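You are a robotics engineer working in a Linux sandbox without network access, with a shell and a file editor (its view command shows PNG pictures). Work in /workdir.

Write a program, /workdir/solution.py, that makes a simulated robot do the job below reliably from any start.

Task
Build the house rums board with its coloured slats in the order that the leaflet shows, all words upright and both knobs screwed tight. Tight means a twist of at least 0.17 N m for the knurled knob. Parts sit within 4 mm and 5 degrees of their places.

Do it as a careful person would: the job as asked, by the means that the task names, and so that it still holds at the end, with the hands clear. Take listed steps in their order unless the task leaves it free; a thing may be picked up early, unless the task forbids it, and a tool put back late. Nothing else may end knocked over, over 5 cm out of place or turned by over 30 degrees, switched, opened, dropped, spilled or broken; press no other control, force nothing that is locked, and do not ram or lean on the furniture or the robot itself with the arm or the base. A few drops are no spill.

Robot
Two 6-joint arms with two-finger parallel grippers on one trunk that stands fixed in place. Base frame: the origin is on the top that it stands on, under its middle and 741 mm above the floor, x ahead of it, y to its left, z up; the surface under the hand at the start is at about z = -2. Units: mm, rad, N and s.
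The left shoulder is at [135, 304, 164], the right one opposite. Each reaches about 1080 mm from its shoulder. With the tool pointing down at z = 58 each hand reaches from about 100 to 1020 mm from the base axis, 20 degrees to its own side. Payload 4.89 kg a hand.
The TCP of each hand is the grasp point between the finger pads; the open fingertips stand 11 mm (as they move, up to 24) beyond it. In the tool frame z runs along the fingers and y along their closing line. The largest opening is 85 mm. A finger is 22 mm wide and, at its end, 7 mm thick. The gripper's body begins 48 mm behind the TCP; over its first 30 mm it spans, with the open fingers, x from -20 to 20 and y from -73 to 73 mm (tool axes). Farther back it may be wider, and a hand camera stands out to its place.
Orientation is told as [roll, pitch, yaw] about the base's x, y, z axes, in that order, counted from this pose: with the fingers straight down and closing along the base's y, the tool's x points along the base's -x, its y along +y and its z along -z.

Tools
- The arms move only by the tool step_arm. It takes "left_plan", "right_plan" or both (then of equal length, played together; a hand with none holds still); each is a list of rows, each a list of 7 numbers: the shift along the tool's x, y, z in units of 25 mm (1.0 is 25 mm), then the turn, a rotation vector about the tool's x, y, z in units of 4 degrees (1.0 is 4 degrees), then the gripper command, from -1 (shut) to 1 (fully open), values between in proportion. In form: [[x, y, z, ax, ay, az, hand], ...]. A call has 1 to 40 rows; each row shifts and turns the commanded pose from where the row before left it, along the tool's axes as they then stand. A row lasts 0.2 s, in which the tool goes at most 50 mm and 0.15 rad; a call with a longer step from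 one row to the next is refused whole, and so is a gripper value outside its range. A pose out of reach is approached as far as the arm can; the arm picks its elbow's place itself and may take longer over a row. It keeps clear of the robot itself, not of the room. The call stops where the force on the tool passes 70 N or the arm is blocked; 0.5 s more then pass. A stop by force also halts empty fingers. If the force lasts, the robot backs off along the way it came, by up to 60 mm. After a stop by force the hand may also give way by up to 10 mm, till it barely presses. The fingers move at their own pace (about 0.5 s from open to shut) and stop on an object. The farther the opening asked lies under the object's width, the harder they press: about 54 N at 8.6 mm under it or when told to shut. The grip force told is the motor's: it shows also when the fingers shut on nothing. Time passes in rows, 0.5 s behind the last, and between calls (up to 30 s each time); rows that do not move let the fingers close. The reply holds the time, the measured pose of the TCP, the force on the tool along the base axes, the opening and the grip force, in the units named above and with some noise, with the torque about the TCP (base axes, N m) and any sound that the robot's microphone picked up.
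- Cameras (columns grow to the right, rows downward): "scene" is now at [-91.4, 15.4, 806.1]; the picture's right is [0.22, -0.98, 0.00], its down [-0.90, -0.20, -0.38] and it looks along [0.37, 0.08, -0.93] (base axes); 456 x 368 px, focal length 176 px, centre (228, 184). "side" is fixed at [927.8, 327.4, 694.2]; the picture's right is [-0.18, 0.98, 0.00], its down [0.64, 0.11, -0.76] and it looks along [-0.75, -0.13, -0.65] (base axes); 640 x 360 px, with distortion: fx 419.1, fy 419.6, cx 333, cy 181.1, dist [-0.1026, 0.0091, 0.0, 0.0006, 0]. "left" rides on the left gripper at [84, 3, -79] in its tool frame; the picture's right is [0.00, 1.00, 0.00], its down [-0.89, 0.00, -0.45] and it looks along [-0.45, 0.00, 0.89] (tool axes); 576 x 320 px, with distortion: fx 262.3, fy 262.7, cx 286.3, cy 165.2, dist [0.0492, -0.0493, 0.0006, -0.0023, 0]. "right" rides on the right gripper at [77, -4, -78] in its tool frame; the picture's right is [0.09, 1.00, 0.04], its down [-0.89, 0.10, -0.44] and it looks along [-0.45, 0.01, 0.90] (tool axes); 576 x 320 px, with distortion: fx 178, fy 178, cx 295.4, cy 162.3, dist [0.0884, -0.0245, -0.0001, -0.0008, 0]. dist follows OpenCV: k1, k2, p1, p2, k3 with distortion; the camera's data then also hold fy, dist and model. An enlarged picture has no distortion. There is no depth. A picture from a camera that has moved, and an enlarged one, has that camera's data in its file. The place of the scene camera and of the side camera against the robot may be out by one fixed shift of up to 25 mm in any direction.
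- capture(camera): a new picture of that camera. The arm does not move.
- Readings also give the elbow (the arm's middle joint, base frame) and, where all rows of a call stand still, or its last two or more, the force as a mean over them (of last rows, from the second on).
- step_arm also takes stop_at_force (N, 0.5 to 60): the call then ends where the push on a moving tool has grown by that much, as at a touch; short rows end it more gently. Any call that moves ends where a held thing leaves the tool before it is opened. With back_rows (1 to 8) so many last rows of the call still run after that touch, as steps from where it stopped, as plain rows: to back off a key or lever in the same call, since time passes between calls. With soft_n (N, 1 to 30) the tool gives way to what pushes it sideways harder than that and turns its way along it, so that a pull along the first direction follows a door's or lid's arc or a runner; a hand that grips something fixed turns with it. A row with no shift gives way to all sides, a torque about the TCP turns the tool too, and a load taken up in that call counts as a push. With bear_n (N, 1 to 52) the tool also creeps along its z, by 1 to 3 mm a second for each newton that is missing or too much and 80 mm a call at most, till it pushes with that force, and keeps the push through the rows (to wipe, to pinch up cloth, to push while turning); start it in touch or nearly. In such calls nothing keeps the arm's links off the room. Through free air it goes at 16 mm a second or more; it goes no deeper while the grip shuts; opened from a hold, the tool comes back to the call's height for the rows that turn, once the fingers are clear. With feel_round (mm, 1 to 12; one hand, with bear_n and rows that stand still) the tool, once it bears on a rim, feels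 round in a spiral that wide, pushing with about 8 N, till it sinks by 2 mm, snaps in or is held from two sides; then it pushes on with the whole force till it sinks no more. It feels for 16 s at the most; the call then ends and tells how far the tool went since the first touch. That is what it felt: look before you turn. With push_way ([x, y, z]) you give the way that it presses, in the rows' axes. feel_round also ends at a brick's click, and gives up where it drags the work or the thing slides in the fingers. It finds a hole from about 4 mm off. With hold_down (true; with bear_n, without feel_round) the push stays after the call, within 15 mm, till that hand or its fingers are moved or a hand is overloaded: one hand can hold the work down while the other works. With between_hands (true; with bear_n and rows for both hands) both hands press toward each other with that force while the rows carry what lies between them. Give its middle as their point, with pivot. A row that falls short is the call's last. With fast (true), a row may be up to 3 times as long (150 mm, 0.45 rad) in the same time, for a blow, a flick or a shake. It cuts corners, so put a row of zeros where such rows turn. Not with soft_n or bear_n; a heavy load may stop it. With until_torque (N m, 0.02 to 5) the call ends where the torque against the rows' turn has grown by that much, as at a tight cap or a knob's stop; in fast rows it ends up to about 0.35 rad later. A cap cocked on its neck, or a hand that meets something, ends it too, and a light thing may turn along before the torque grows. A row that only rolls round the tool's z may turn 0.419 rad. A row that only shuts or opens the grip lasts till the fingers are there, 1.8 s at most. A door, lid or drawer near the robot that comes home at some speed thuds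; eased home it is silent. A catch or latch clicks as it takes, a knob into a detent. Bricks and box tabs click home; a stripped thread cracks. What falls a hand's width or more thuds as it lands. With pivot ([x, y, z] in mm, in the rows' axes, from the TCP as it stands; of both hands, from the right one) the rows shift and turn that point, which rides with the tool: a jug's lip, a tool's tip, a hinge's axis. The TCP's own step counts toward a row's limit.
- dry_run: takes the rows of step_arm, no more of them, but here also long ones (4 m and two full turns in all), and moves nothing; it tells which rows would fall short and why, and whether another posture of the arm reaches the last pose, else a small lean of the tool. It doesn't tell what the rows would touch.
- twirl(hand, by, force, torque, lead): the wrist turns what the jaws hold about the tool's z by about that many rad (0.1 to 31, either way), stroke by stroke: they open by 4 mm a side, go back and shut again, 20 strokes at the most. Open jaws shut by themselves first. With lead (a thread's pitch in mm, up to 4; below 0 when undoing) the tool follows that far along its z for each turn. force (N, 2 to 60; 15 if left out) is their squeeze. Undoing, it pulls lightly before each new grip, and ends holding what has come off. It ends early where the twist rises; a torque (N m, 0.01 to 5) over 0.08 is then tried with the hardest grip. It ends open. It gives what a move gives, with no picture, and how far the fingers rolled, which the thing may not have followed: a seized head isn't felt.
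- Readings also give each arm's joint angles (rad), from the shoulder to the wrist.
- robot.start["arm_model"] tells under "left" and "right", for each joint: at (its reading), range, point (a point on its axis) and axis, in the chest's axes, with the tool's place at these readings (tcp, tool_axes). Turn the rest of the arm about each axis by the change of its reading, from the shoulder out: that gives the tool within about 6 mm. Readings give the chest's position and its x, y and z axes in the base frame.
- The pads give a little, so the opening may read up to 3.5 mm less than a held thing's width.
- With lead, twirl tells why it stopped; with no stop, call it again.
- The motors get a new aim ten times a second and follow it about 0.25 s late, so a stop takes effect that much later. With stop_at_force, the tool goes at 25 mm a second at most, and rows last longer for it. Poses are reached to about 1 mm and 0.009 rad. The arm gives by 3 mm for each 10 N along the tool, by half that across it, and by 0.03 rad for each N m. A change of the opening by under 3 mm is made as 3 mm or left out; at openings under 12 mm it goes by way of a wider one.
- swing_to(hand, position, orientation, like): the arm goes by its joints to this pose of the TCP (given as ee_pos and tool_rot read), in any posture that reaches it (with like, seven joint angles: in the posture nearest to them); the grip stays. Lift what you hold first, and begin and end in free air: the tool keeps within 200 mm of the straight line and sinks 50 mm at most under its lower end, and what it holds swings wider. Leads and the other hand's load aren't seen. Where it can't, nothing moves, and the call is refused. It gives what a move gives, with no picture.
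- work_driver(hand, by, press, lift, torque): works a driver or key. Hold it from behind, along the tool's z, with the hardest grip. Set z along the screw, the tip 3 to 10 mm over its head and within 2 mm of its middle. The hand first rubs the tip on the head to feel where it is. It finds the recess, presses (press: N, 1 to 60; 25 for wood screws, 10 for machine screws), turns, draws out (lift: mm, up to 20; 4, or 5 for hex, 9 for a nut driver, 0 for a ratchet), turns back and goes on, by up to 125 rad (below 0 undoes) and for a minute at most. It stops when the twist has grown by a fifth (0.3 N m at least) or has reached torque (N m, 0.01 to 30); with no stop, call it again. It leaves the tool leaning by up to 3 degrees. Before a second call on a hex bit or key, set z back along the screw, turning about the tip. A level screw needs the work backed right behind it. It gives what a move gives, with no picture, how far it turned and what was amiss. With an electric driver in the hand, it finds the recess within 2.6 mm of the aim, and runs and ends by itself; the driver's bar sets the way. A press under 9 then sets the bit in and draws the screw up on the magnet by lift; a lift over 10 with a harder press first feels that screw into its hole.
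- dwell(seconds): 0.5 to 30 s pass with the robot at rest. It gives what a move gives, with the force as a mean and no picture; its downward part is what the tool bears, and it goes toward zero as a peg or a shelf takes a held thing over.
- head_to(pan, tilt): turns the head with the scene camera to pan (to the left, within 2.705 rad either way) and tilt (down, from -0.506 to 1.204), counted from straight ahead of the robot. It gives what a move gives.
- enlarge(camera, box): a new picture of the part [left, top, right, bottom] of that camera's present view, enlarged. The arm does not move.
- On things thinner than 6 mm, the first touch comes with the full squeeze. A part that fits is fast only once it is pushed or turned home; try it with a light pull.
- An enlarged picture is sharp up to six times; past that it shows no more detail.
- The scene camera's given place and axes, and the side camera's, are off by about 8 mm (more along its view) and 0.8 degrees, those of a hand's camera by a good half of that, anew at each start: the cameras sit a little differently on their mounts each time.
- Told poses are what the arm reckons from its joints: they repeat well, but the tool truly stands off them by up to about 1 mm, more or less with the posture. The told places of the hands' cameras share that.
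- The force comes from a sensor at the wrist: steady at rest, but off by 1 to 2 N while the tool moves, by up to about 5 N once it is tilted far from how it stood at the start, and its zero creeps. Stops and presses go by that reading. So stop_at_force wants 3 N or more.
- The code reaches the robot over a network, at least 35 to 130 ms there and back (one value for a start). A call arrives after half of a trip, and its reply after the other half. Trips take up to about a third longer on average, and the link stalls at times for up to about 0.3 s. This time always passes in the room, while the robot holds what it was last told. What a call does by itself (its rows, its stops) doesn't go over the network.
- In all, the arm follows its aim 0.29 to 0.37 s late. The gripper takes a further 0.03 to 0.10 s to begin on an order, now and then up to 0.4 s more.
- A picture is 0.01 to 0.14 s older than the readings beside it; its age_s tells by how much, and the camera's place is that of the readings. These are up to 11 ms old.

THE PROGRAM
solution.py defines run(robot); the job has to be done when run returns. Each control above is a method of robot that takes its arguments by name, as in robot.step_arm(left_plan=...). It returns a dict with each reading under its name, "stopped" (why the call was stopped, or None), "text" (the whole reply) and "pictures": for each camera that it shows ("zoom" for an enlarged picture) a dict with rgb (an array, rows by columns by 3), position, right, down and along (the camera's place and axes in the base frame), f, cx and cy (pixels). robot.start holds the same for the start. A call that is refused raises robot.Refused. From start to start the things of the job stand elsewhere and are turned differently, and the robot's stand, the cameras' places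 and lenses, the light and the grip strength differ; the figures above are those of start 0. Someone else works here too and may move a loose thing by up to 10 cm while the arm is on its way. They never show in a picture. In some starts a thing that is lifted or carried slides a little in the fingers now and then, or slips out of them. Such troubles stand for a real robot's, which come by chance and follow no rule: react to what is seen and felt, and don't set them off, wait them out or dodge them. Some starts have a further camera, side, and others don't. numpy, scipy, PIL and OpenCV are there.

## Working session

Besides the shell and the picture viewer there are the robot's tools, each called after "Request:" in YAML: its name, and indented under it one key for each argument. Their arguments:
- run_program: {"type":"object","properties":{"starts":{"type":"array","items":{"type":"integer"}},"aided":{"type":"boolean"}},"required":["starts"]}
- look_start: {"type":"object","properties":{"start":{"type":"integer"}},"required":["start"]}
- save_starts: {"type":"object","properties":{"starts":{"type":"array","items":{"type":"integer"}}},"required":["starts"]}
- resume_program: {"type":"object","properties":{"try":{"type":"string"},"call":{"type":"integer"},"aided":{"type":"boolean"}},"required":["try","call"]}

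Start 0 reads:
time: 0.0
left_ee_pos: [497.8, 543.5, 337.9]
left_tool_rot: [0.0, 0.0, 0.0]
left_force: [0.0, 0.0, 0.0]
left_moment: [0.0, 0.0, 0.0]
left_width: 85.1
left_gripper_force: 0.0
left_joint angles: [-0.574, -0.136, 0.0, 1.719, 1.583, 1.571, -0.574]
left_elbow: [16.1, 383.0, 585.1]
right_ee_pos: [473.8, 29.4, 303.8]
right_tool_rot: [0.0, -0.002, -0.002]
right_force: [0.0, 0.0, 0.0]
right_moment: [0.0, 0.0, 0.0]
right_width: 85.1
right_gripper_force: 0.1
right_joint angles: [0.606, 0.25, 0.0, 1.398, 1.649, 1.571, 0.607]
right_elbow: [141.9, -355.0, 575.9]
chest position: [0.0, -0.1, 163.9]
chest axes: [[1.0, -0.0004, 0.0], [0.0004, 1.0, 0.0], [0.0, 0.0, 1.0]]
head pan, tilt: [0.222, 1.185]
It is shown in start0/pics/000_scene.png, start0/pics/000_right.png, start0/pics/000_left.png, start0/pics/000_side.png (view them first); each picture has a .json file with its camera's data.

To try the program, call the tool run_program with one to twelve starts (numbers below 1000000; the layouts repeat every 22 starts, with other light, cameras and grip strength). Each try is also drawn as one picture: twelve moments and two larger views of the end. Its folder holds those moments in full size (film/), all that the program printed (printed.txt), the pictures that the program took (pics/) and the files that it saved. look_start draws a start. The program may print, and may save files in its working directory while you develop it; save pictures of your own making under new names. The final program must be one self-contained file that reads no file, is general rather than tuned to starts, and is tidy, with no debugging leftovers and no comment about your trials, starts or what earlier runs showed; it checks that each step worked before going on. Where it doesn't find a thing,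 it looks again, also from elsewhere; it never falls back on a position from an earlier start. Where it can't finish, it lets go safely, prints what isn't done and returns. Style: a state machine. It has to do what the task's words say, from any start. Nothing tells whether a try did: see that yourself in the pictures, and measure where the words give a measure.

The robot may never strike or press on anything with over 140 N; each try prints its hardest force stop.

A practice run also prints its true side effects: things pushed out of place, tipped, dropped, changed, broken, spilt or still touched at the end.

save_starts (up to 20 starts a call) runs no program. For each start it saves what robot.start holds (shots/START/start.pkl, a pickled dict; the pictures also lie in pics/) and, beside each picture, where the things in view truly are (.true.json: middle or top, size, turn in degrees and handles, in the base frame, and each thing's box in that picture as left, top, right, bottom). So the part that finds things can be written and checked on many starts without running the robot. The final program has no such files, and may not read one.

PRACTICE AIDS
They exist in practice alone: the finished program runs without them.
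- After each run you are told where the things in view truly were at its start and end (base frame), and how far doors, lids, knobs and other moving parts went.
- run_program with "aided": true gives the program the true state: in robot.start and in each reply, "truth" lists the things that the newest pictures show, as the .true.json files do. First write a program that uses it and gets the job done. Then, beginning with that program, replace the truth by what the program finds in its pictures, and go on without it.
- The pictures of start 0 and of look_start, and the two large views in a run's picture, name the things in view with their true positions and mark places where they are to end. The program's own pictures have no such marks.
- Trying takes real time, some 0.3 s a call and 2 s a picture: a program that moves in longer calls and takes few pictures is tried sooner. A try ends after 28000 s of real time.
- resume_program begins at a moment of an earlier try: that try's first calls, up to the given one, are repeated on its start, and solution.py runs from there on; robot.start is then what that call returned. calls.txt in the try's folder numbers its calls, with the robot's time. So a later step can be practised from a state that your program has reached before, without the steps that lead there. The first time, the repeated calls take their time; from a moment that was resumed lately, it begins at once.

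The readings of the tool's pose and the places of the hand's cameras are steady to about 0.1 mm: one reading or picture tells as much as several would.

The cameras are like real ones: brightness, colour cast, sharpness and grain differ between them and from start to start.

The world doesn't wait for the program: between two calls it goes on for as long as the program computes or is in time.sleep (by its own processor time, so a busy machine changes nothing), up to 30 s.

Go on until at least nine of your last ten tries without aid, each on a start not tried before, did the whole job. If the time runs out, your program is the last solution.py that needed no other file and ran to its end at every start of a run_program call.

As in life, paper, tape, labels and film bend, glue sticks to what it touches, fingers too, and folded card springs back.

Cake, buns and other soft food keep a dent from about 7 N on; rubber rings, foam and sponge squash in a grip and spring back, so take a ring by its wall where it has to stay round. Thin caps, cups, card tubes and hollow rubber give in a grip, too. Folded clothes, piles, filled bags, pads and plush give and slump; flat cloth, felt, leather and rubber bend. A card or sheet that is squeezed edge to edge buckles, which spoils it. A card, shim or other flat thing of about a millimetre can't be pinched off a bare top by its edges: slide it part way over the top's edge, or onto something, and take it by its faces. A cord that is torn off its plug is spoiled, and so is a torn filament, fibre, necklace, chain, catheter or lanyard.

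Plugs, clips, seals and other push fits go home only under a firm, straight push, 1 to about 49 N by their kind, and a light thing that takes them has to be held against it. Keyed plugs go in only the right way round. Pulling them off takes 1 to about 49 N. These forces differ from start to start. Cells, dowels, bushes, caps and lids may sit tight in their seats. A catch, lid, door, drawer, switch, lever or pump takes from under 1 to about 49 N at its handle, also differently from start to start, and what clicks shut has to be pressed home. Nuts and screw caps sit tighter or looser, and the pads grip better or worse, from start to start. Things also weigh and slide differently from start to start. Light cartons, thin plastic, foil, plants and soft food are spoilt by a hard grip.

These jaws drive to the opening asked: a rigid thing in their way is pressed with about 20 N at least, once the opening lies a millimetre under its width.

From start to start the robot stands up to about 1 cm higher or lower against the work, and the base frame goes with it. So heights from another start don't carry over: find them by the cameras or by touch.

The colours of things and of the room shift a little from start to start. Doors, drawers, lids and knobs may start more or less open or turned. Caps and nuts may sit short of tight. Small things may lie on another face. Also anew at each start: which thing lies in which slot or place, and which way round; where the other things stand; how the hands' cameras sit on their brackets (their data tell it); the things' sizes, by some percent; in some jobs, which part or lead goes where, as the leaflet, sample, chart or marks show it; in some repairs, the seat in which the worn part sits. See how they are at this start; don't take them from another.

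```bash
cd /workdir; ls -laR . | head -50; for f in start0/pics/*.json; do echo $f; cat $f; echo; done; nproc; python3 -V
```

```text
.:
total 16
drwxr-xr-x  4 agent agent 4096 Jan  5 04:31 .
drwxr-xr-x 22 root  root  4096 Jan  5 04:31 ..
drwxr-xr-x  2 agent agent 4096 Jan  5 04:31 pics
drwxr-xr-x  3 agent agent 4096 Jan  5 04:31 start0

./pics:
total 8
drwxr-xr-x 2 agent agent 4096 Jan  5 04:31 .
drwxr-xr-x 4 agent agent 4096 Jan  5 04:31 ..

./start0:
total 12
drwxr-xr-x 3 agent agent 4096 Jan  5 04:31 .
drwxr-xr-x 4 agent agent 4096 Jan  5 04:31 ..
drwxr-xr-x 2 agent agent 4096 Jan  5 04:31 pics

./start0/pics:
total 1184
drwxr-xr-x 2 agent agent   4096 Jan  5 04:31 .
drwxr-xr-x 3 agent agent   4096 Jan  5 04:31 ..
-rw-r--r-- 1 agent agent    273 Jan  1  1970 000_left.json
-rw-r--r-- 1 agent agent 256457 Jan  1  1970 000_left.png
-rw-r--r-- 1 agent agent    274 Jan  1  1970 000_right.json
-rw-r--r-- 1 agent agent 251995 Jan  1  1970 000_right.png
-rw-r--r-- 1 agent agent    194 Jan  1  1970 000_scene.json
-rw-r--r-- 1 agent agent 287128 Jan  1  1970 000_scene.png
-rw-r--r-- 1 agent agent    270 Jan  1  1970 000_side.json
-rw-r--r-- 1 agent agent 383039 Jan  1  1970 000_side.png
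start0/pics/000_left.json
{"position": [413.3, 547.2, 417.6], "right": [-0.0014, 1.0, -0.0023], "down": [0.8909, 0.0023, 0.4541], "along": [0.4542, -0.0014, -0.8909], "f": 262.3, "cx": 286.3, "cy": 165.2, "fy": 262.7, "dist": [0.0492, -0.0493, 0.0006, -0.0023, 0], "model": "radial", "age_s": 0.055}
start0/pics/000_right.json
{"position": [396.9, 25.3, 382.2], "right": [-0.0901, 0.9953, -0.0362], "down": [0.8899, 0.0968, 0.4459], "along": [0.4473, 0.008, -0.8943], "f": 178.0, "cx": 295.4, "cy": 162.3, "fy": 178.0, "dist": [0.0884, -0.0245, -0.0001, -0.0008, 0], "model": "radial", "age_s": 0.045}
start0/pics/000_scene.json
{"position": [-91.4, 15.4, 806.1], "right": [0.2195, -0.9756, 0.0], "down": [-0.9042, -0.2035, -0.3756], "along": [0.3664, 0.0825, -0.9268], "f": 176.0, "cx": 228.0, "cy": 184.0, "age_s": 0.037}
start0/pics/000_side.json
{"position": [927.8, 327.4, 694.2], "right": [-0.1762, 0.9843, 0.0], "down": [0.6412, 0.1148, -0.7588], "along": [-0.7469, -0.1337, -0.6514], "f": 419.1, "cx": 333.0, "cy": 181.1, "fy": 419.6, "dist": [-0.1026, 0.0091, 0.0, 0.0006, 0], "model": "radial", "age_s": 0.085}
2
Python 3.13.15
```

View /workdir/start0/pics/000_scene.png

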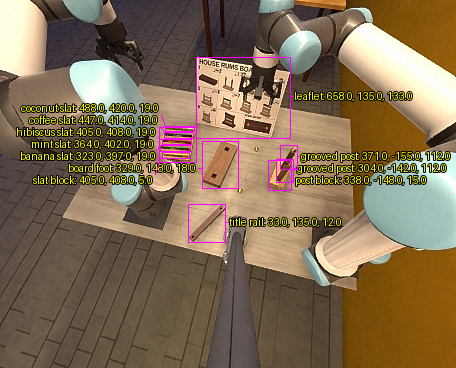

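View /workdir/start0/pics/000_right.png

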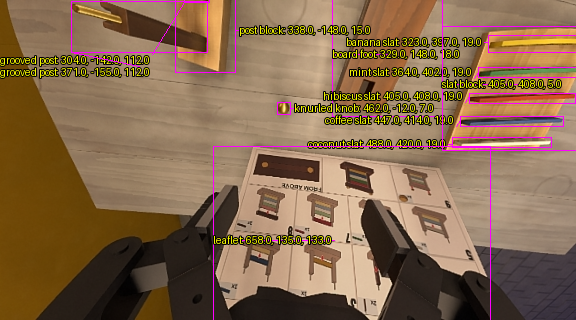

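View /workdir/start0/pics/000_left.png

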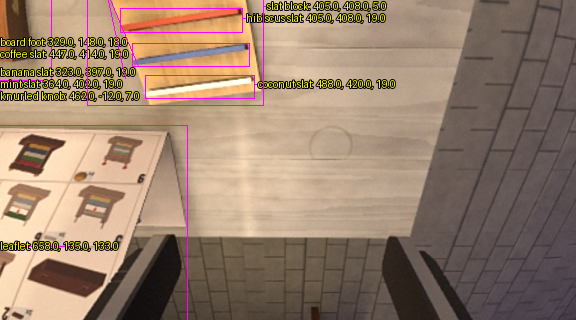

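View /workdir/start0/pics/000_side.png

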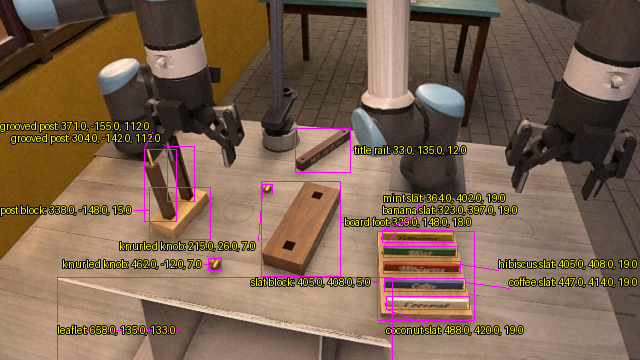

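Request:
save_starts:
  starts: [0,1,2,3,4,5,6,7,8,9,10,11,12,13,14,15,16,17,18,19]

```text
shots/0: start.pkl, pics/000_scene.true.json, pics/000_right.true.json, pics/000_left.true.json, pics/000_side.true.json
shots/1: start.pkl, pics/000_scene.true.json, pics/000_right.true.json, pics/000_left.true.json, pics/000_side.true.json
shots/2: start.pkl, pics/000_scene.true.json, pics/000_right.true.json, pics/000_left.true.json, pics/000_side.true.json
shots/3: start.pkl, pics/000_scene.true.json, pics/000_right.true.json, pics/000_left.true.json, pics/000_side.true.json
shots/4: start.pkl, pics/000_scene.true.json, pics/000_right.true.json, pics/000_left.true.json, pics/000_side.true.json
shots/5: start.pkl, pics/000_scene.true.json, pics/000_right.true.json, pics/000_left.true.json, pics/000_side.true.json
shots/6: start.pkl, pics/000_scene.true.json, pics/000_right.true.json, pics/000_left.true.json, pics/000_side.true.json
shots/7: start.pkl, pics/000_scene.true.json, pics/000_right.true.json, pics/000_left.true.json, pics/000_side.true.json
shots/8: start.pkl, pics/000_scene.true.json, pics/000_right.true.json, pics/000_left.true.json, pics/000_side.true.json
shots/9: start.pkl, pics/000_scene.true.json, pics/000_right.true.json, pics/000_left.true.json, pics/000_side.true.json
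shots/10: start.pkl, pics/000_scene.true.json, pics/000_right.true.json, pics/000_left.true.json, pics/000_side.true.json
shots/11: start.pkl, pics/000_scene.true.json, pics/000_right.true.json, pics/000_left.true.json, pics/000_side.true.json
shots/12: start.pkl, pics/000_scene.true.json, pics/000_right.true.json, pics/000_left.true.json, pics/000_side.true.json
shots/13: start.pkl, pics/000_scene.true.json, pics/000_right.true.json, pics/000_left.true.json, pics/000_side.true.json
shots/14: start.pkl, pics/000_scene.true.json, pics/000_right.true.json, pics/000_left.true.json, pics/000_side.true.json
shots/15: start.pkl, pics/000_scene.true.json, pics/000_right.true.json, pics/000_left.true.json, pics/000_side.true.json
shots/16: start.pkl, pics/000_scene.true.json, pics/000_right.true.json, pics/000_left.true.json, pics/000_side.true.json
shots/17: start.pkl, pics/000_scene.true.json, pics/000_right.true.json, pics/000_left.true.json, pics/000_side.true.json
shots/18: start.pkl, pics/000_scene.true.json, pics/000_right.true.json, pics/000_left.true.json, pics/000_side.true.json
shots/19: start.pkl, pics/000_scene.true.json, pics/000_right.true.json, pics/000_left.true.json, pics/000_side.true.json
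```

Request:
look_start:
  start: 1

```text
time: 0.0
left_ee_pos: [196.6, 778.5, 339.7]
left_tool_rot: [0.0, 0.0, 0.0]
left_force: [0.0, 0.0, 0.0]
left_moment: [0.0, 0.0, 0.0]
left_width: 85.2
left_gripper_force: 0.0
left_joint angles: [-1.564, -0.318, 0.0, 1.852, 1.536, 1.571, -1.564]
left_elbow: [66.0, 288.0, 568.0]
right_ee_pos: [557.5, -69.5, 306.9]
right_tool_rot: [0.0, -0.002, 0.0]
right_force: [0.0, 0.0, 0.0]
right_moment: [0.0, 0.0, 0.0]
right_width: 85.2
right_gripper_force: 0.1
right_joint angles: [0.393, 0.243, 0.0, 1.398, 1.642, 1.571, 0.391]
right_elbow: [151.9, -373.9, 577.0]
chest position: [0.1, 0.0, 164.0]
chest axes: [[1.0, 0.0, 0.0], [0.0, 1.0, 0.0], [0.0, 0.0, 1.0]]
head pan, tilt: [0.316, 1.08]
pictures: runs/002_start1/pics/000_scene.png, runs/002_start1/pics/000_right.png, runs/002_start1/pics/000_left.png, runs/002_start1/pics/000_side.png
```

```bash
cd /workdir; ls shots/0/pics; cat shots/0/pics/000_side.true.json; echo; python3 -c "
import pickle
d=pickle.load(open('shots/0/start.pkl','rb'))
for k,v in d.items():
    if k=='pictures':
        for c,p in v.items(): print(c,{a:(b if a!='rgb' else b.shape) for a,b in p.items()})
    else: print(k,':',v)
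"
```

```text
000_left.json
000_left.png
000_left.true.json
000_right.json
000_right.png
000_right.true.json
000_scene.json
000_scene.png
000_scene.true.json
000_side.json
000_side.png
000_side.true.json
{"time_s": 0.0, "things": [{"name": "board foot", "centre": [329.0, 148.0, 18.0], "size": [236.0, 91.0, 40.0], "yaw": 171.0, "tilt": 0, "foot_top_z": [-2.0, 38.0], "box": [261, 181, 340, 276]}, {"name": "grooved post", "centre": [304.0, -142.0, 112.0], "size": [23.0, 21.0, 213.0], "yaw": 79.0, "tilt": 0, "foot_top_z": [5.0, 218.0], "box": [167, 146, 194, 201]}, {"name": "grooved post", "centre": [371.0, -155.0, 112.0], "size": [23.0, 21.0, 213.0], "yaw": -101.0, "tilt": 0, "foot_top_z": [5.0, 218.0], "box": [144, 149, 176, 221]}, {"name": "banana slat", "centre": [323.0, 397.0, 19.0], "size": [151.0, 7.0, 28.0], "yaw": -82.0, "tilt": 0, "foot_top_z": [5.0, 33.0], "box": [382, 230, 453, 242]}, {"name": "coffee slat", "centre": [447.0, 414.0, 19.0], "size": [151.0, 7.0, 28.0], "yaw": 98.0, "tilt": 0, "foot_top_z": [5.0, 33.0], "box": [384, 278, 465, 291]}, {"name": "coconut slat", "centre": [488.0, 420.0, 19.0], "size": [151.0, 7.0, 28.0], "yaw": 98.0, "tilt": 0, "foot_top_z": [5.0, 33.0], "box": [386, 296, 469, 309]}, {"name": "mint slat", "centre": [364.0, 402.0, 19.0], "size": [151.0, 7.0, 28.0], "yaw": -82.0, "tilt": 0, "foot_top_z": [5.0, 33.0], "box": [383, 246, 457, 257]}, {"name": "hibiscus slat", "centre": [405.0, 408.0, 19.0], "size": [151.0, 7.0, 28.0], "yaw": 98.0, "tilt": 0, "foot_top_z": [5.0, 33.0], "box": [383, 261, 460, 273]}, {"name": "title rail", "centre": [33.0, 135.0, 12.0], "size": [200.0, 25.0, 28.0], "yaw": 149.0, "tilt": 0, "foot_top_z": [-2.0, 26.0], "box": [295, 128, 350, 172]}, {"name": "knurled knob", "centre": [462.0, -12.0, 7.0], "size": [24.0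, 24.0, 18.0], "yaw": -138.0, "tilt": 0, "foot_top_z": [-2.0, 16.0], "box": [208, 258, 221, 270]}, {"name": "knurled knob", "centre": [215.0, 26.0, 7.0], "size": [24.0, 24.0, 18.0], "yaw": -76.0, "tilt": 0, "foot_top_z": [-2.0, 16.0], "box": [262, 184, 272, 193]}, {"name": "leaflet", "centre": [658.0, 135.0, 133.0], "size": [428.0, 196.0, 271.0], "yaw": -91.0, "tilt": 0, "foot_top_z": [-2.0, 269.0], "box": [57, 277, 392, 382]}, {"name": "post block", "centre": [338.0, -148.0, 15.0], "size": [68.0, 132.0, 34.0], "yaw": -101.0, "tilt": 0, "foot_top_z": [-2.0, 32.0], "box": [149, 187, 210, 239]}, {"name": "slat block", "centre": [405.0, 408.0, 5.0], "size": [170.0, 204.0, 15.0], "yaw": -82.0, "tilt": 0, "foot_top_z": [-2.0, 13.0], "box": [377, 231, 474, 320]}]}
stopped : None
text : time: 0.0
left_ee_pos: [497.8, 543.5, 337.9]
left_tool_rot: [0.0, 0.0, 0.0]
left_force: [0.0, 0.0, 0.0]
left_moment: [0.0, 0.0, 0.0]
left_width: 85.1
left_gripper_force: 0.0
left_joint angles: [-0.574, -0.136, 0.0, 1.719, 1.583, 1.571, -0.574]
left_elbow: [16.1, 383.0, 585.1]
right_ee_pos: [473.8, 29.4, 303.8]
right_tool_rot: [0.0, -0.002, -0.002]
right_force: [0.0, 0.0, 0.0]
right_moment: [0.0, 0.0, 0.0]
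right_width: 85.1
right_gripper_force: 0.1
right_joint angles: [0.606, 0.25, 0.0, 1.398, 1.649, 1.571, 0.607]
right_elbow: [141.9, -355.0, 575.9]
chest position: [0.0, -0.1, 163.9]
chest axes: [[1.0, -0.0004, 0.0], [0.0004, 1.0, 0.0], [0.0, 0.0, 1.0]]
head pan, tilt: [0.222, 1.185]
time : 0.0
left_ee_pos : [497.8, 543.5, 337.9]
left_tool_rot : [0.0, 0.0, 0.0]
left_force : [0.0, 0.0, 0.0]
left_moment : [0.0, 0.0, 0.0]
left_width : 85.1
left_gripper_force : 0.0
left_joint angles : [-0.574, -0.136, 0.0, 1.719, 1.583, 1.571, -0.574]
left_elbow : [16.1, 383.0, 585.1]
right_ee_pos : [473.8, 29.4, 303.8]
right_tool_rot : [0.0, -0.002, -0.002]
right_force : [0.0, 0.0, 0.0]
right_moment : [0.0, 0.0, 0.0]
right_width : 85.1
right_gripper_force : 0.1
right_joint angles : [0.606, 0.25, 0.0, 1.398, 1.649, 1.571, 0.607]
right_elbow : [141.9, -355.0, 575.9]
chest position : [0.0, -0.1, 163.9]
chest axes : [[1.0, -0.0004, 0.0], [0.0004, 1.0, 0.0], [0.0, 0.0, 1.0]]
head pan, tilt : [0.222, 1.185]
scene {'position': array([-91.4,  15.4, 806.1]), 'right': array([ 0.2195, -0.9756,  0.    ]), 'down': array([-0.9042, -0.2035, -0.3756]), 'along': array([ 0.3664,  0.0825, -0.9268]), 'f': 176.0, 'cx': 228.0, 'cy': 184.0, 'age_s': 0.037, 'rgb': (368, 456, 3)}
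right {'position': array([396.9,  25.3, 382.2]), 'right': array([-0.0901,  0.9953, -0.0362]), 'down': array([0.8899, 0.0968, 0.4459]), 'along': array([ 0.4473,  0.008 , -0.8943]), 'f': 178.0, 'cx': 295.4, 'cy': 162.3, 'fy': 178.0, 'dist': array([ 0.0884, -0.0245, -0.0001, -0.0008,  0.    ]), 'model': 'radial', 'age_s': 0.045, 'rgb': (320, 576, 3)}
left {'position': array([413.3, 547.2, 417.6]), 'right': array([-0.0014,  1.    , -0.0023]), 'down': array([0.8909, 0.0023, 0.4541]), 'along': array([ 0.4542, -0.0014, -0.8909]), 'f': 262.3, 'cx': 286.3, 'cy': 165.2, 'fy': 262.7, 'dist': array([ 0.0492, -0.0493,  0.0006, -0.0023,  0.    ]), 'model': 'radial', 'age_s': 0.055, 'rgb': (320, 576, 3)}
side {'position': array([927.8, 327.4, 694.2]), 'right': array([-0.1762,  0.9843,  0.    ]), 'down': array([ 0.6412,  0.1148, -0.7588]), 'along': array([-0.7469, -0.1337, -0.6514]), 'f': 419.1, 'cx': 333.0, 'cy': 181.1, 'fy': 419.6, 'dist': array([-0.1026,  0.0091,  0.    ,  0.0006,  0.    ]), 'model': 'radial', 'age_s': 0.085, 'rgb': (360, 640, 3)}
arm_model : {'left': {'at': [-0.57456, -0.13579, 0.0, 1.71932, 1.58336, 1.57132, -0.57456], 'range': [[-2.96706, 2.96706], [-1.65806, 1.95477], [0.0, 0.0], [0.03491, 2.86234], [-1.15192, 4.76475], [-2.96706, 2.96706], [-3.05433, 3.05433]], 'point': [[60.0, 420.0, 0.0], [135.0, 304.2, 0.0], [135.0, 304.2, 0.0], [15.5, 382.8, 421.1], [344.5, 595.9, 416.1], [413.5, 489.3, 416.1], [497.4, 543.7, 316.1]], 'axis': [[0.0, 0.0, -1.0], [-0.5435, 0.8394, 0.0], [0.0, 0.0, 0.0], [-0.5435, 0.8394, 0.0], [0.5435, -0.8394, 0.0], [0.8394, 0.5435, -0.0002], [0.0004, -0.0003, 1.0]], 'slides': [False, False, False, False, False, False, False], 'tcp': [497.4, 543.7, 174.1], 'tool_axes': [[-1.0, 0.0, 0.0004], [0.0, 1.0, 0.0003], [-0.0004, 0.0003, -1.0]]}, 'right':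 {'at': [0.60598, 0.24958, 0.0, 1.39818, 1.64916, 1.57097, 0.60668], 'range': [[-2.96706, 2.96706], [-1.65806, 1.95477], [0.0, 0.0], [0.03491, 2.86234], [-1.15192, 4.76475], [-2.96706, 2.96706], [-3.05433, 3.05433]], 'point': [[60.0, -420.0, 0.0], [-18.6, -306.6, 0.0], [-18.6, -306.6, 0.0], [142.3, -354.5, 411.9], [463.6, -131.9, 381.7], [391.2, -27.5, 381.7], [473.5, 29.5, 281.8]], 'axis': [[0.0, 0.0, 1.0], [-0.5695, 0.822, 0.0], [0.0, 0.0, 0.0], [-0.5695, 0.822, 0.0], [0.5695, -0.822, 0.0], [-0.822, -0.5695, -0.0013], [0.0011, 0.0006, -1.0]], 'slides': [False, False, False, False, False, False, False], 'tcp': [473.7, 29.6, 139.8], 'tool_axes': [[-1.0, 0.0008, -0.0011], [0.0008, 1.0, 0.0006], [0.0011, 0.0006, -1.0]]}}
```

Request:
save_starts:
  starts: [20,21,22,23,24,25,26,27,28,29,30,31,32,33,34,35,36,37,38,39]

```text
shots/20: start.pkl, pics/000_scene.true.json, pics/000_right.true.json, pics/000_left.true.json, pics/000_side.true.json
shots/21: start.pkl, pics/000_scene.true.json, pics/000_right.true.json, pics/000_left.true.json, pics/000_side.true.json
shots/22: start.pkl, pics/000_scene.true.json, pics/000_right.true.json, pics/000_left.true.json, pics/000_side.true.json
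shots/23: start.pkl, pics/000_scene.true.json, pics/000_right.true.json, pics/000_left.true.json, pics/000_side.true.json
shots/24: start.pkl, pics/000_scene.true.json, pics/000_right.true.json, pics/000_left.true.json, pics/000_side.true.json
shots/25: start.pkl, pics/000_scene.true.json, pics/000_right.true.json, pics/000_left.true.json, pics/000_side.true.json
shots/26: start.pkl, pics/000_scene.true.json, pics/000_right.true.json, pics/000_left.true.json, pics/000_side.true.json
shots/27: start.pkl, pics/000_scene.true.json, pics/000_right.true.json, pics/000_left.true.json, pics/000_side.true.json
shots/28: start.pkl, pics/000_scene.true.json, pics/000_right.true.json, pics/000_left.true.json, pics/000_side.true.json
shots/29: start.pkl, pics/000_scene.true.json, pics/000_right.true.json, pics/000_left.true.json, pics/000_side.true.json
shots/30: start.pkl, pics/000_scene.true.json, pics/000_right.true.json, pics/000_left.true.json, pics/000_side.true.json
shots/31: start.pkl, pics/000_scene.true.json, pics/000_right.true.json, pics/000_left.true.json, pics/000_side.true.json
shots/32: start.pkl, pics/000_scene.true.json, pics/000_right.true.json, pics/000_left.true.json, pics/000_side.true.json
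shots/33: start.pkl, pics/000_scene.true.json, pics/000_right.true.json, pics/000_left.true.json, pics/000_side.true.json
shots/34: start.pkl, pics/000_scene.true.json, pics/000_right.true.json, pics/000_left.true.json, pics/000_side.true.json
shots/35: start.pkl, pics/000_scene.true.json, pics/000_right.true.json, pics/000_left.true.json, pics/000_side.true.json
shots/36: start.pkl, pics/000_scene.true.json, pics/000_right.true.json, pics/000_left.true.json, pics/000_side.true.json
shots/37: start.pkl, pics/000_scene.true.json, pics/000_right.true.json, pics/000_left.true.json, pics/000_side.true.json
shots/38: start.pkl, pics/000_scene.true.json, pics/000_right.true.json, pics/000_left.true.json, pics/000_side.true.json
shots/39: start.pkl, pics/000_scene.true.json, pics/000_right.true.json, pics/000_left.true.json, pics/000_side.true.json
```

View /workdir/runs/002_start1/pics/000_scene.png

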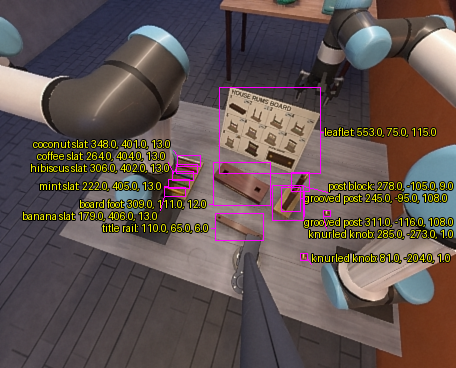

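```bash
cd /workdir; mkdir -p dev; cat > dev/common.py <<'E'
import json,pickle,glob,numpy as np
def truth(s):
    T={}
    for f in glob.glob(f'/workdir/shots/{s}/pics/*.true.json'):
        for t in json.load(open(f))['things']:
            T[(t['name'],tuple(t['centre']))]=t
    return sorted(T.values(),key=lambda t:t['name'])
def start(s): return pickle.load(open(f'/workdir/shots/{s}/start.pkl','rb'))
E
cat > dev/lay.py <<'E'
from common import *
import cv2
ims=[]
for s in range(40):
    T=truth(s); d=start(s)
    im=np.full((400,500,3),255,np.uint8)
    P=lambda x,y:(int(250-y/3.2),int(320-x/3.2))
    for t in T:
        a=np.radians(t['yaw']); u=np.array([np.cos(a),np.sin(a)]); v=np.array([-u[1],u[0]]); c=np.array(t['centre'][:2])
        pts=np.array([P(*(c+i*u*t['size'][0]/2+j*v*t['size'][1]/2)) for i,j in[(1,1),(1,-1),(-1,-1),(-1,1)]])
        col={'board foot':(0,0,200),'title rail':(0,140,0),'leaflet':(200,0,0),'knurled knob':(0,150,255)}.get(t['name'],(0,0,0))
        cv2.polylines(im,[pts],True,col,1)
        if t['name'] in('board foot','title rail','leaflet'): cv2.line(im,P(*c),P(*(c-v*60)),col,1)
    for y in(420,-420): cv2.circle(im,P(60,y),25,(150,150,150),2)
    for h in('left','right'): cv2.drawMarker(im,P(*d[h+'_ee_pos'][:2]),(200,0,200))
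    cv2.circle(im,P(-91,15),8,(150,150,150),2)
    cv2.putText(im,str(s),(5,20),0,.7,(0,0,0),2); cv2.rectangle(im,(0,0),(499,399),(0,0,0))
    ims.append(im)
    g=lambda n:[t for t in T if n in t['name']]
    print(s,len(T),list(d['pictures']),'z',g('foot')[0]['foot_top_z'],[ (n,g(n)[0]['size']) for n in['foot','grooved','mint','rail','knob'] if g(n)],[t['tilt'] for t in T if t['tilt']], set(t['name'] for t in T)-set(t['name'] for t in truth(0)))
cv2.imwrite('/workdir/dev/lay1.png',np.vstack([np.hstack(ims[i*4:i*4+4]) for i in range(3)]))
cv2.imwrite('/workdir/dev/lay2.png',np.vstack([np.hstack(ims[i*4:i*4+4]) for i in range(3,6)]))
E
cd dev; python3 lay.py
```

```text
0 14 ['scene', 'right', 'left', 'side'] z [-2.0, 38.0] [('foot', [236.0, 91.0, 40.0]), ('grooved', [23.0, 21.0, 213.0]), ('mint', [151.0, 7.0, 28.0]), ('rail', [200.0, 25.0, 28.0]), ('knob', [24.0, 24.0, 18.0])] [] set()
1 13 ['scene', 'right', 'left', 'side'] z [-8.0, 32.0] [('foot', [240.0, 92.0, 40.0]), ('grooved', [23.0, 21.0, 217.0]), ('mint', [154.0, 7.0, 29.0]), ('rail', [204.0, 25.0, 29.0]), ('knob', [24.0, 24.0, 18.0])] [] set()
2 14 ['scene', 'right', 'left', 'side'] z [-7.0, 34.0] [('foot', [245.0, 94.0, 41.0]), ('grooved', [23.0, 22.0, 221.0]), ('mint', [157.0, 7.0, 29.0]), ('rail', [207.0, 25.0, 29.0]), ('knob', [24.0, 24.0, 19.0])] [] set()
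3 14 ['scene', 'right', 'left', 'side'] z [-3.0, 37.0] [('foot', [238.0, 91.0, 40.0]), ('grooved', [23.0, 21.0, 215.0]), ('mint', [152.0, 7.0, 28.0]), ('rail', [202.0, 25.0, 29.0]), ('knob', [24.0, 24.0, 18.0])] [] set()
4 14 ['scene', 'right', 'left', 'side'] z [-3.0, 39.0] [('foot', [249.0, 96.0, 42.0]), ('grooved', [24.0, 22.0, 225.0]), ('mint', [159.0, 7.0, 30.0]), ('rail', [211.0, 26.0, 30.0]), ('knob', [25.0, 25.0, 19.0])] [] set()
5 14 ['scene', 'right', 'left', 'side'] z [-4.0, 38.0] [('foot', [252.0, 97.0, 42.0]), ('grooved', [24.0, 22.0, 228.0]), ('mint', [161.0, 7.0, 30.0]), ('rail', [214.0, 26.0, 30.0]), ('knob', [25.0, 25.0, 19.0])] [] set()
6 14 ['scene', 'right', 'left', 'side'] z [-2.0, 39.0] [('foot', [245.0, 94.0, 41.0]), ('grooved', [24.0, 22.0, 221.0]), ('mint', [157.0, 7.0, 29.0]), ('rail', [208.0, 25.0, 29.0]), ('knob', [25.0, 25.0, 19.0])] [] set()
7 13 ['scene', 'right', 'left', 'side'] z [-2.0, 39.0] [('foot', [244.0, 94.0, 41.0]), ('grooved', [23.0, 21.0, 220.0]), ('mint', [156.0, 7.0, 29.0]), ('rail', [207.0, 25.0, 29.0]), ('knob', [24.0, 24.0, 19.0])] [] set()
8 14 ['scene', 'right', 'left', 'side'] z [-2.0, 39.0] [('foot', [245.0, 94.0, 41.0]), ('grooved', [23.0, 22.0, 221.0]), ('mint', [157.0, 7.0, 29.0]), ('rail', [207.0, 25.0, 29.0]), ('knob', [24.0, 24.0, 19.0])] [] set()
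9 13 ['scene', 'right', 'left', 'side'] z [-7.0, 33.0] [('foot', [236.0, 90.0, 40.0]), ('grooved', [23.0, 21.0, 213.0]), ('mint', [151.0, 7.0, 28.0]), ('rail', [200.0, 25.0, 28.0]), ('knob', [24.0, 24.0, 18.0])] [] set()
10 14 ['scene', 'right', 'left', 'side'] z [-8.0, 35.0] [('foot', [252.0, 97.0, 42.0]), ('grooved', [24.0, 22.0, 227.0]), ('mint', [161.0, 7.0, 30.0]), ('rail', [213.0, 26.0, 30.0]), ('knob', [25.0, 25.0, 19.0])] [] set()
11 12 ['scene', 'right', 'left', 'side'] z [-7.0, 35.0] [('foot', [249.0, 96.0, 42.0]), ('grooved', [24.0, 22.0, 225.0]), ('mint', [159.0, 7.0, 30.0]), ('rail', [211.0, 26.0, 30.0]), ('knob', [25.0, 25.0, 19.0])] [] set()
12 14 ['scene', 'right', 'left', 'side'] z [-5.0, 35.0] [('foot', [237.0, 91.0, 40.0]), ('grooved', [23.0, 21.0, 214.0]), ('mint', [152.0, 7.0, 28.0]), ('rail', [201.0, 25.0, 28.0]), ('knob', [24.0, 24.0, 18.0])] [] set()
13 13 ['scene', 'right', 'left', 'side'] z [-2.0, 41.0] [('foot', [253.0, 97.0, 43.0]), ('grooved', [24.0, 22.0, 228.0]), ('mint', [162.0, 7.0, 30.0]), ('rail', [215.0, 26.0, 30.0]), ('knob', [25.0, 25.0, 19.0])] [] set()
14 14 ['scene', 'right', 'left', 'side'] z [-6.0, 35.0] [('foot', [239.0, 92.0, 40.0]), ('grooved', [23.0, 21.0, 216.0]), ('mint', [153.0, 7.0, 29.0]), ('rail', [203.0, 25.0, 29.0]), ('knob', [24.0, 24.0, 18.0])] [] set()
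15 14 ['scene', 'right', 'left', 'side'] z [-6.0, 34.0] [('foot', [238.0, 91.0, 40.0]), ('grooved', [23.0, 21.0, 214.0]), ('mint', [152.0, 7.0, 28.0]), ('rail', [202.0, 25.0, 29.0]), ('knob', [24.0, 24.0, 18.0])] [] set()
16 13 ['scene', 'right', 'left', 'side'] z [-2.0, 42.0] [('foot', [257.0, 99.0, 43.0]), ('grooved', [25.0, 23.0, 232.0]), ('mint', [164.0, 7.0, 31.0]), ('rail', [218.0, 27.0, 31.0]), ('knob', [26.0, 26.0, 20.0])] [] set()
17 14 ['scene', 'right', 'left', 'side'] z [-7.0, 33.0] [('foot', [237.0, 91.0, 40.0]), ('grooved', [23.0, 21.0, 213.0]), ('mint', [151.0, 7.0, 28.0]), ('rail', [201.0, 25.0, 28.0]), ('knob', [24.0, 24.0, 18.0])] [] set()
18 14 ['scene', 'right', 'left', 'side'] z [-7.0, 32.0] [('foot', [233.0, 89.0, 39.0]), ('grooved', [22.0, 20.0, 210.0]), ('mint', [149.0, 7.0, 28.0]), ('rail', [197.0, 24.0, 28.0]), ('knob', [23.0, 23.0, 18.0])] [] set()
19 14 ['scene', 'right', 'left', 'side'] z [-8.0, 34.0] [('foot', [255.0, 98.0, 43.0]), ('grooved', [25.0, 22.0, 230.0]), ('mint', [163.0, 7.0, 31.0]), ('rail', [217.0, 27.0, 31.0]), ('knob', [26.0, 26.0, 19.0])] [] set()
20 12 ['scene', 'right', 'left', 'side'] z [-5.0, 35.0] [('foot', [241.0, 92.0, 40.0]), ('grooved', [23.0, 21.0, 217.0]), ('mint', [154.0, 7.0, 29.0]), ('rail', [204.0, 25.0, 29.0]), ('knob', [24.0, 24.0, 18.0])] [] set()
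21 14 ['scene', 'right', 'left', 'side'] z [-7.0, 34.0] [('foot', [241.0, 92.0, 40.0]), ('grooved', [23.0, 21.0, 217.0]), ('mint', [154.0, 7.0, 29.0]), ('rail', [204.0, 25.0, 29.0]), ('knob', [24.0, 24.0, 18.0])] [] set()
22 14 ['scene', 'right', 'left', 'side'] z [-2.0, 38.0] [('foot', [236.0, 91.0, 40.0]), ('grooved', [23.0, 21.0, 213.0]), ('mint', [151.0, 7.0, 28.0]), ('rail', [200.0, 25.0, 28.0]), ('knob', [24.0, 24.0, 18.0])] [] set()
23 13 ['scene', 'right', 'left', 'side'] z [-8.0, 32.0] [('foot', [240.0, 92.0, 40.0]), ('grooved', [23.0, 21.0, 217.0]), ('mint', [154.0, 7.0, 29.0]), ('rail', [204.0, 25.0, 29.0]), ('knob', [24.0, 24.0, 18.0])] [] set()
24 13 ['scene', 'right', 'left', 'side'] z [-7.0, 34.0] [('foot', [245.0, 94.0, 41.0]), ('grooved', [23.0, 22.0, 221.0]), ('mint', [157.0, 7.0, 29.0]), ('rail', [207.0, 25.0, 29.0]), ('knob', [24.0, 24.0, 19.0])] [] set()
25 14 ['scene', 'right', 'left', 'side'] z [-3.0, 37.0] [('foot', [238.0, 91.0, 40.0]), ('grooved', [23.0, 21.0, 215.0]), ('mint', [152.0, 7.0, 28.0]), ('rail', [202.0, 25.0, 29.0]), ('knob', [24.0, 24.0, 18.0])] [] set()
26 14 ['scene', 'right', 'left', 'side'] z [-3.0, 39.0] [('foot', [249.0, 96.0, 42.0]), ('grooved', [24.0, 22.0, 225.0]), ('mint', [159.0, 7.0, 30.0]), ('rail', [211.0, 26.0, 30.0]), ('knob', [25.0, 25.0, 19.0])] [] set()
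27 14 ['scene', 'right', 'left', 'side'] z [-4.0, 38.0] [('foot', [252.0, 97.0, 42.0]), ('grooved', [24.0, 22.0, 228.0]), ('mint', [161.0, 7.0, 30.0]), ('rail', [214.0, 26.0, 30.0]), ('knob', [25.0, 25.0, 19.0])] [] set()
28 13 ['scene', 'right', 'left', 'side'] z [-2.0, 39.0] [('foot', [245.0, 94.0, 41.0]), ('grooved', [24.0, 22.0, 221.0]), ('mint', [157.0, 7.0, 29.0]), ('rail', [208.0, 25.0, 29.0]), ('knob', [25.0, 25.0, 19.0])] [] set()
29 14 ['scene', 'right', 'left', 'side'] z [-2.0, 39.0] [('foot', [244.0, 94.0, 41.0]), ('grooved', [23.0, 21.0, 220.0]), ('mint', [156.0, 7.0, 29.0]), ('rail', [207.0, 25.0, 29.0]), ('knob', [24.0, 24.0, 19.0])] [] set()
30 13 ['scene', 'right', 'left', 'side'] z [-2.0, 39.0] [('foot', [245.0, 94.0, 41.0]), ('grooved', [23.0, 22.0, 221.0]), ('mint', [157.0, 7.0, 29.0]), ('rail', [207.0, 25.0, 29.0]), ('knob', [24.0, 24.0, 19.0])] [] set()
31 13 ['scene', 'right', 'left', 'side'] z [-7.0, 33.0] [('foot', [236.0, 90.0, 40.0]), ('grooved', [23.0, 21.0, 213.0]), ('mint', [151.0, 7.0, 28.0]), ('rail', [200.0, 25.0, 28.0]), ('knob', [24.0, 24.0, 18.0])] [] set()
32 14 ['scene', 'right', 'left', 'side'] z [-8.0, 35.0] [('foot', [252.0, 97.0, 42.0]), ('grooved', [24.0, 22.0, 227.0]), ('mint', [161.0, 7.0, 30.0]), ('rail', [213.0, 26.0, 30.0]), ('knob', [25.0, 25.0, 19.0])] [] set()
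33 12 ['scene', 'right', 'left', 'side'] z [-7.0, 35.0] [('foot', [249.0, 96.0, 42.0]), ('grooved', [24.0, 22.0, 225.0]), ('mint', [159.0, 7.0, 30.0]), ('rail', [211.0, 26.0, 30.0]), ('knob', [25.0, 25.0, 19.0])] [] set()
34 14 ['scene', 'right', 'left', 'side'] z [-5.0, 35.0] [('foot', [237.0, 91.0, 40.0]), ('grooved', [23.0, 21.0, 214.0]), ('mint', [152.0, 7.0, 28.0]), ('rail', [201.0, 25.0, 28.0]), ('knob', [24.0, 24.0, 18.0])] [] set()
35 13 ['scene', 'right', 'left', 'side'] z [-2.0, 41.0] [('foot', [253.0, 97.0, 43.0]), ('grooved', [24.0, 22.0, 228.0]), ('mint', [162.0, 7.0, 30.0]), ('rail', [215.0, 26.0, 30.0]), ('knob', [25.0, 25.0, 19.0])] [] set()
36 14 ['scene', 'right', 'left', 'side'] z [-6.0, 35.0] [('foot', [239.0, 92.0, 40.0]), ('grooved', [23.0, 21.0, 216.0]), ('mint', [153.0, 7.0, 29.0]), ('rail', [203.0, 25.0, 29.0]), ('knob', [24.0, 24.0, 18.0])] [] set()
37 14 ['scene', 'right', 'left', 'side'] z [-6.0, 34.0] [('foot', [238.0, 91.0, 40.0]), ('grooved', [23.0, 21.0, 214.0]), ('mint', [152.0, 7.0, 28.0]), ('rail', [202.0, 25.0, 29.0]), ('knob', [24.0, 24.0, 18.0])] [] set()
38 13 ['scene', 'right', 'left', 'side'] z [-2.0, 42.0] [('foot', [257.0, 99.0, 43.0]), ('grooved', [25.0, 23.0, 232.0]), ('mint', [164.0, 7.0, 31.0]), ('rail', [218.0, 27.0, 31.0]), ('knob', [26.0, 26.0, 20.0])] [] set()
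39 14 ['scene', 'right', 'left', 'side'] z [-7.0, 33.0] [('foot', [237.0, 91.0, 40.0]), ('grooved', [23.0, 21.0, 213.0]), ('mint', [151.0, 7.0, 28.0]), ('rail', [201.0, 25.0, 28.0]), ('knob', [24.0, 24.0, 18.0])] [] set()
```

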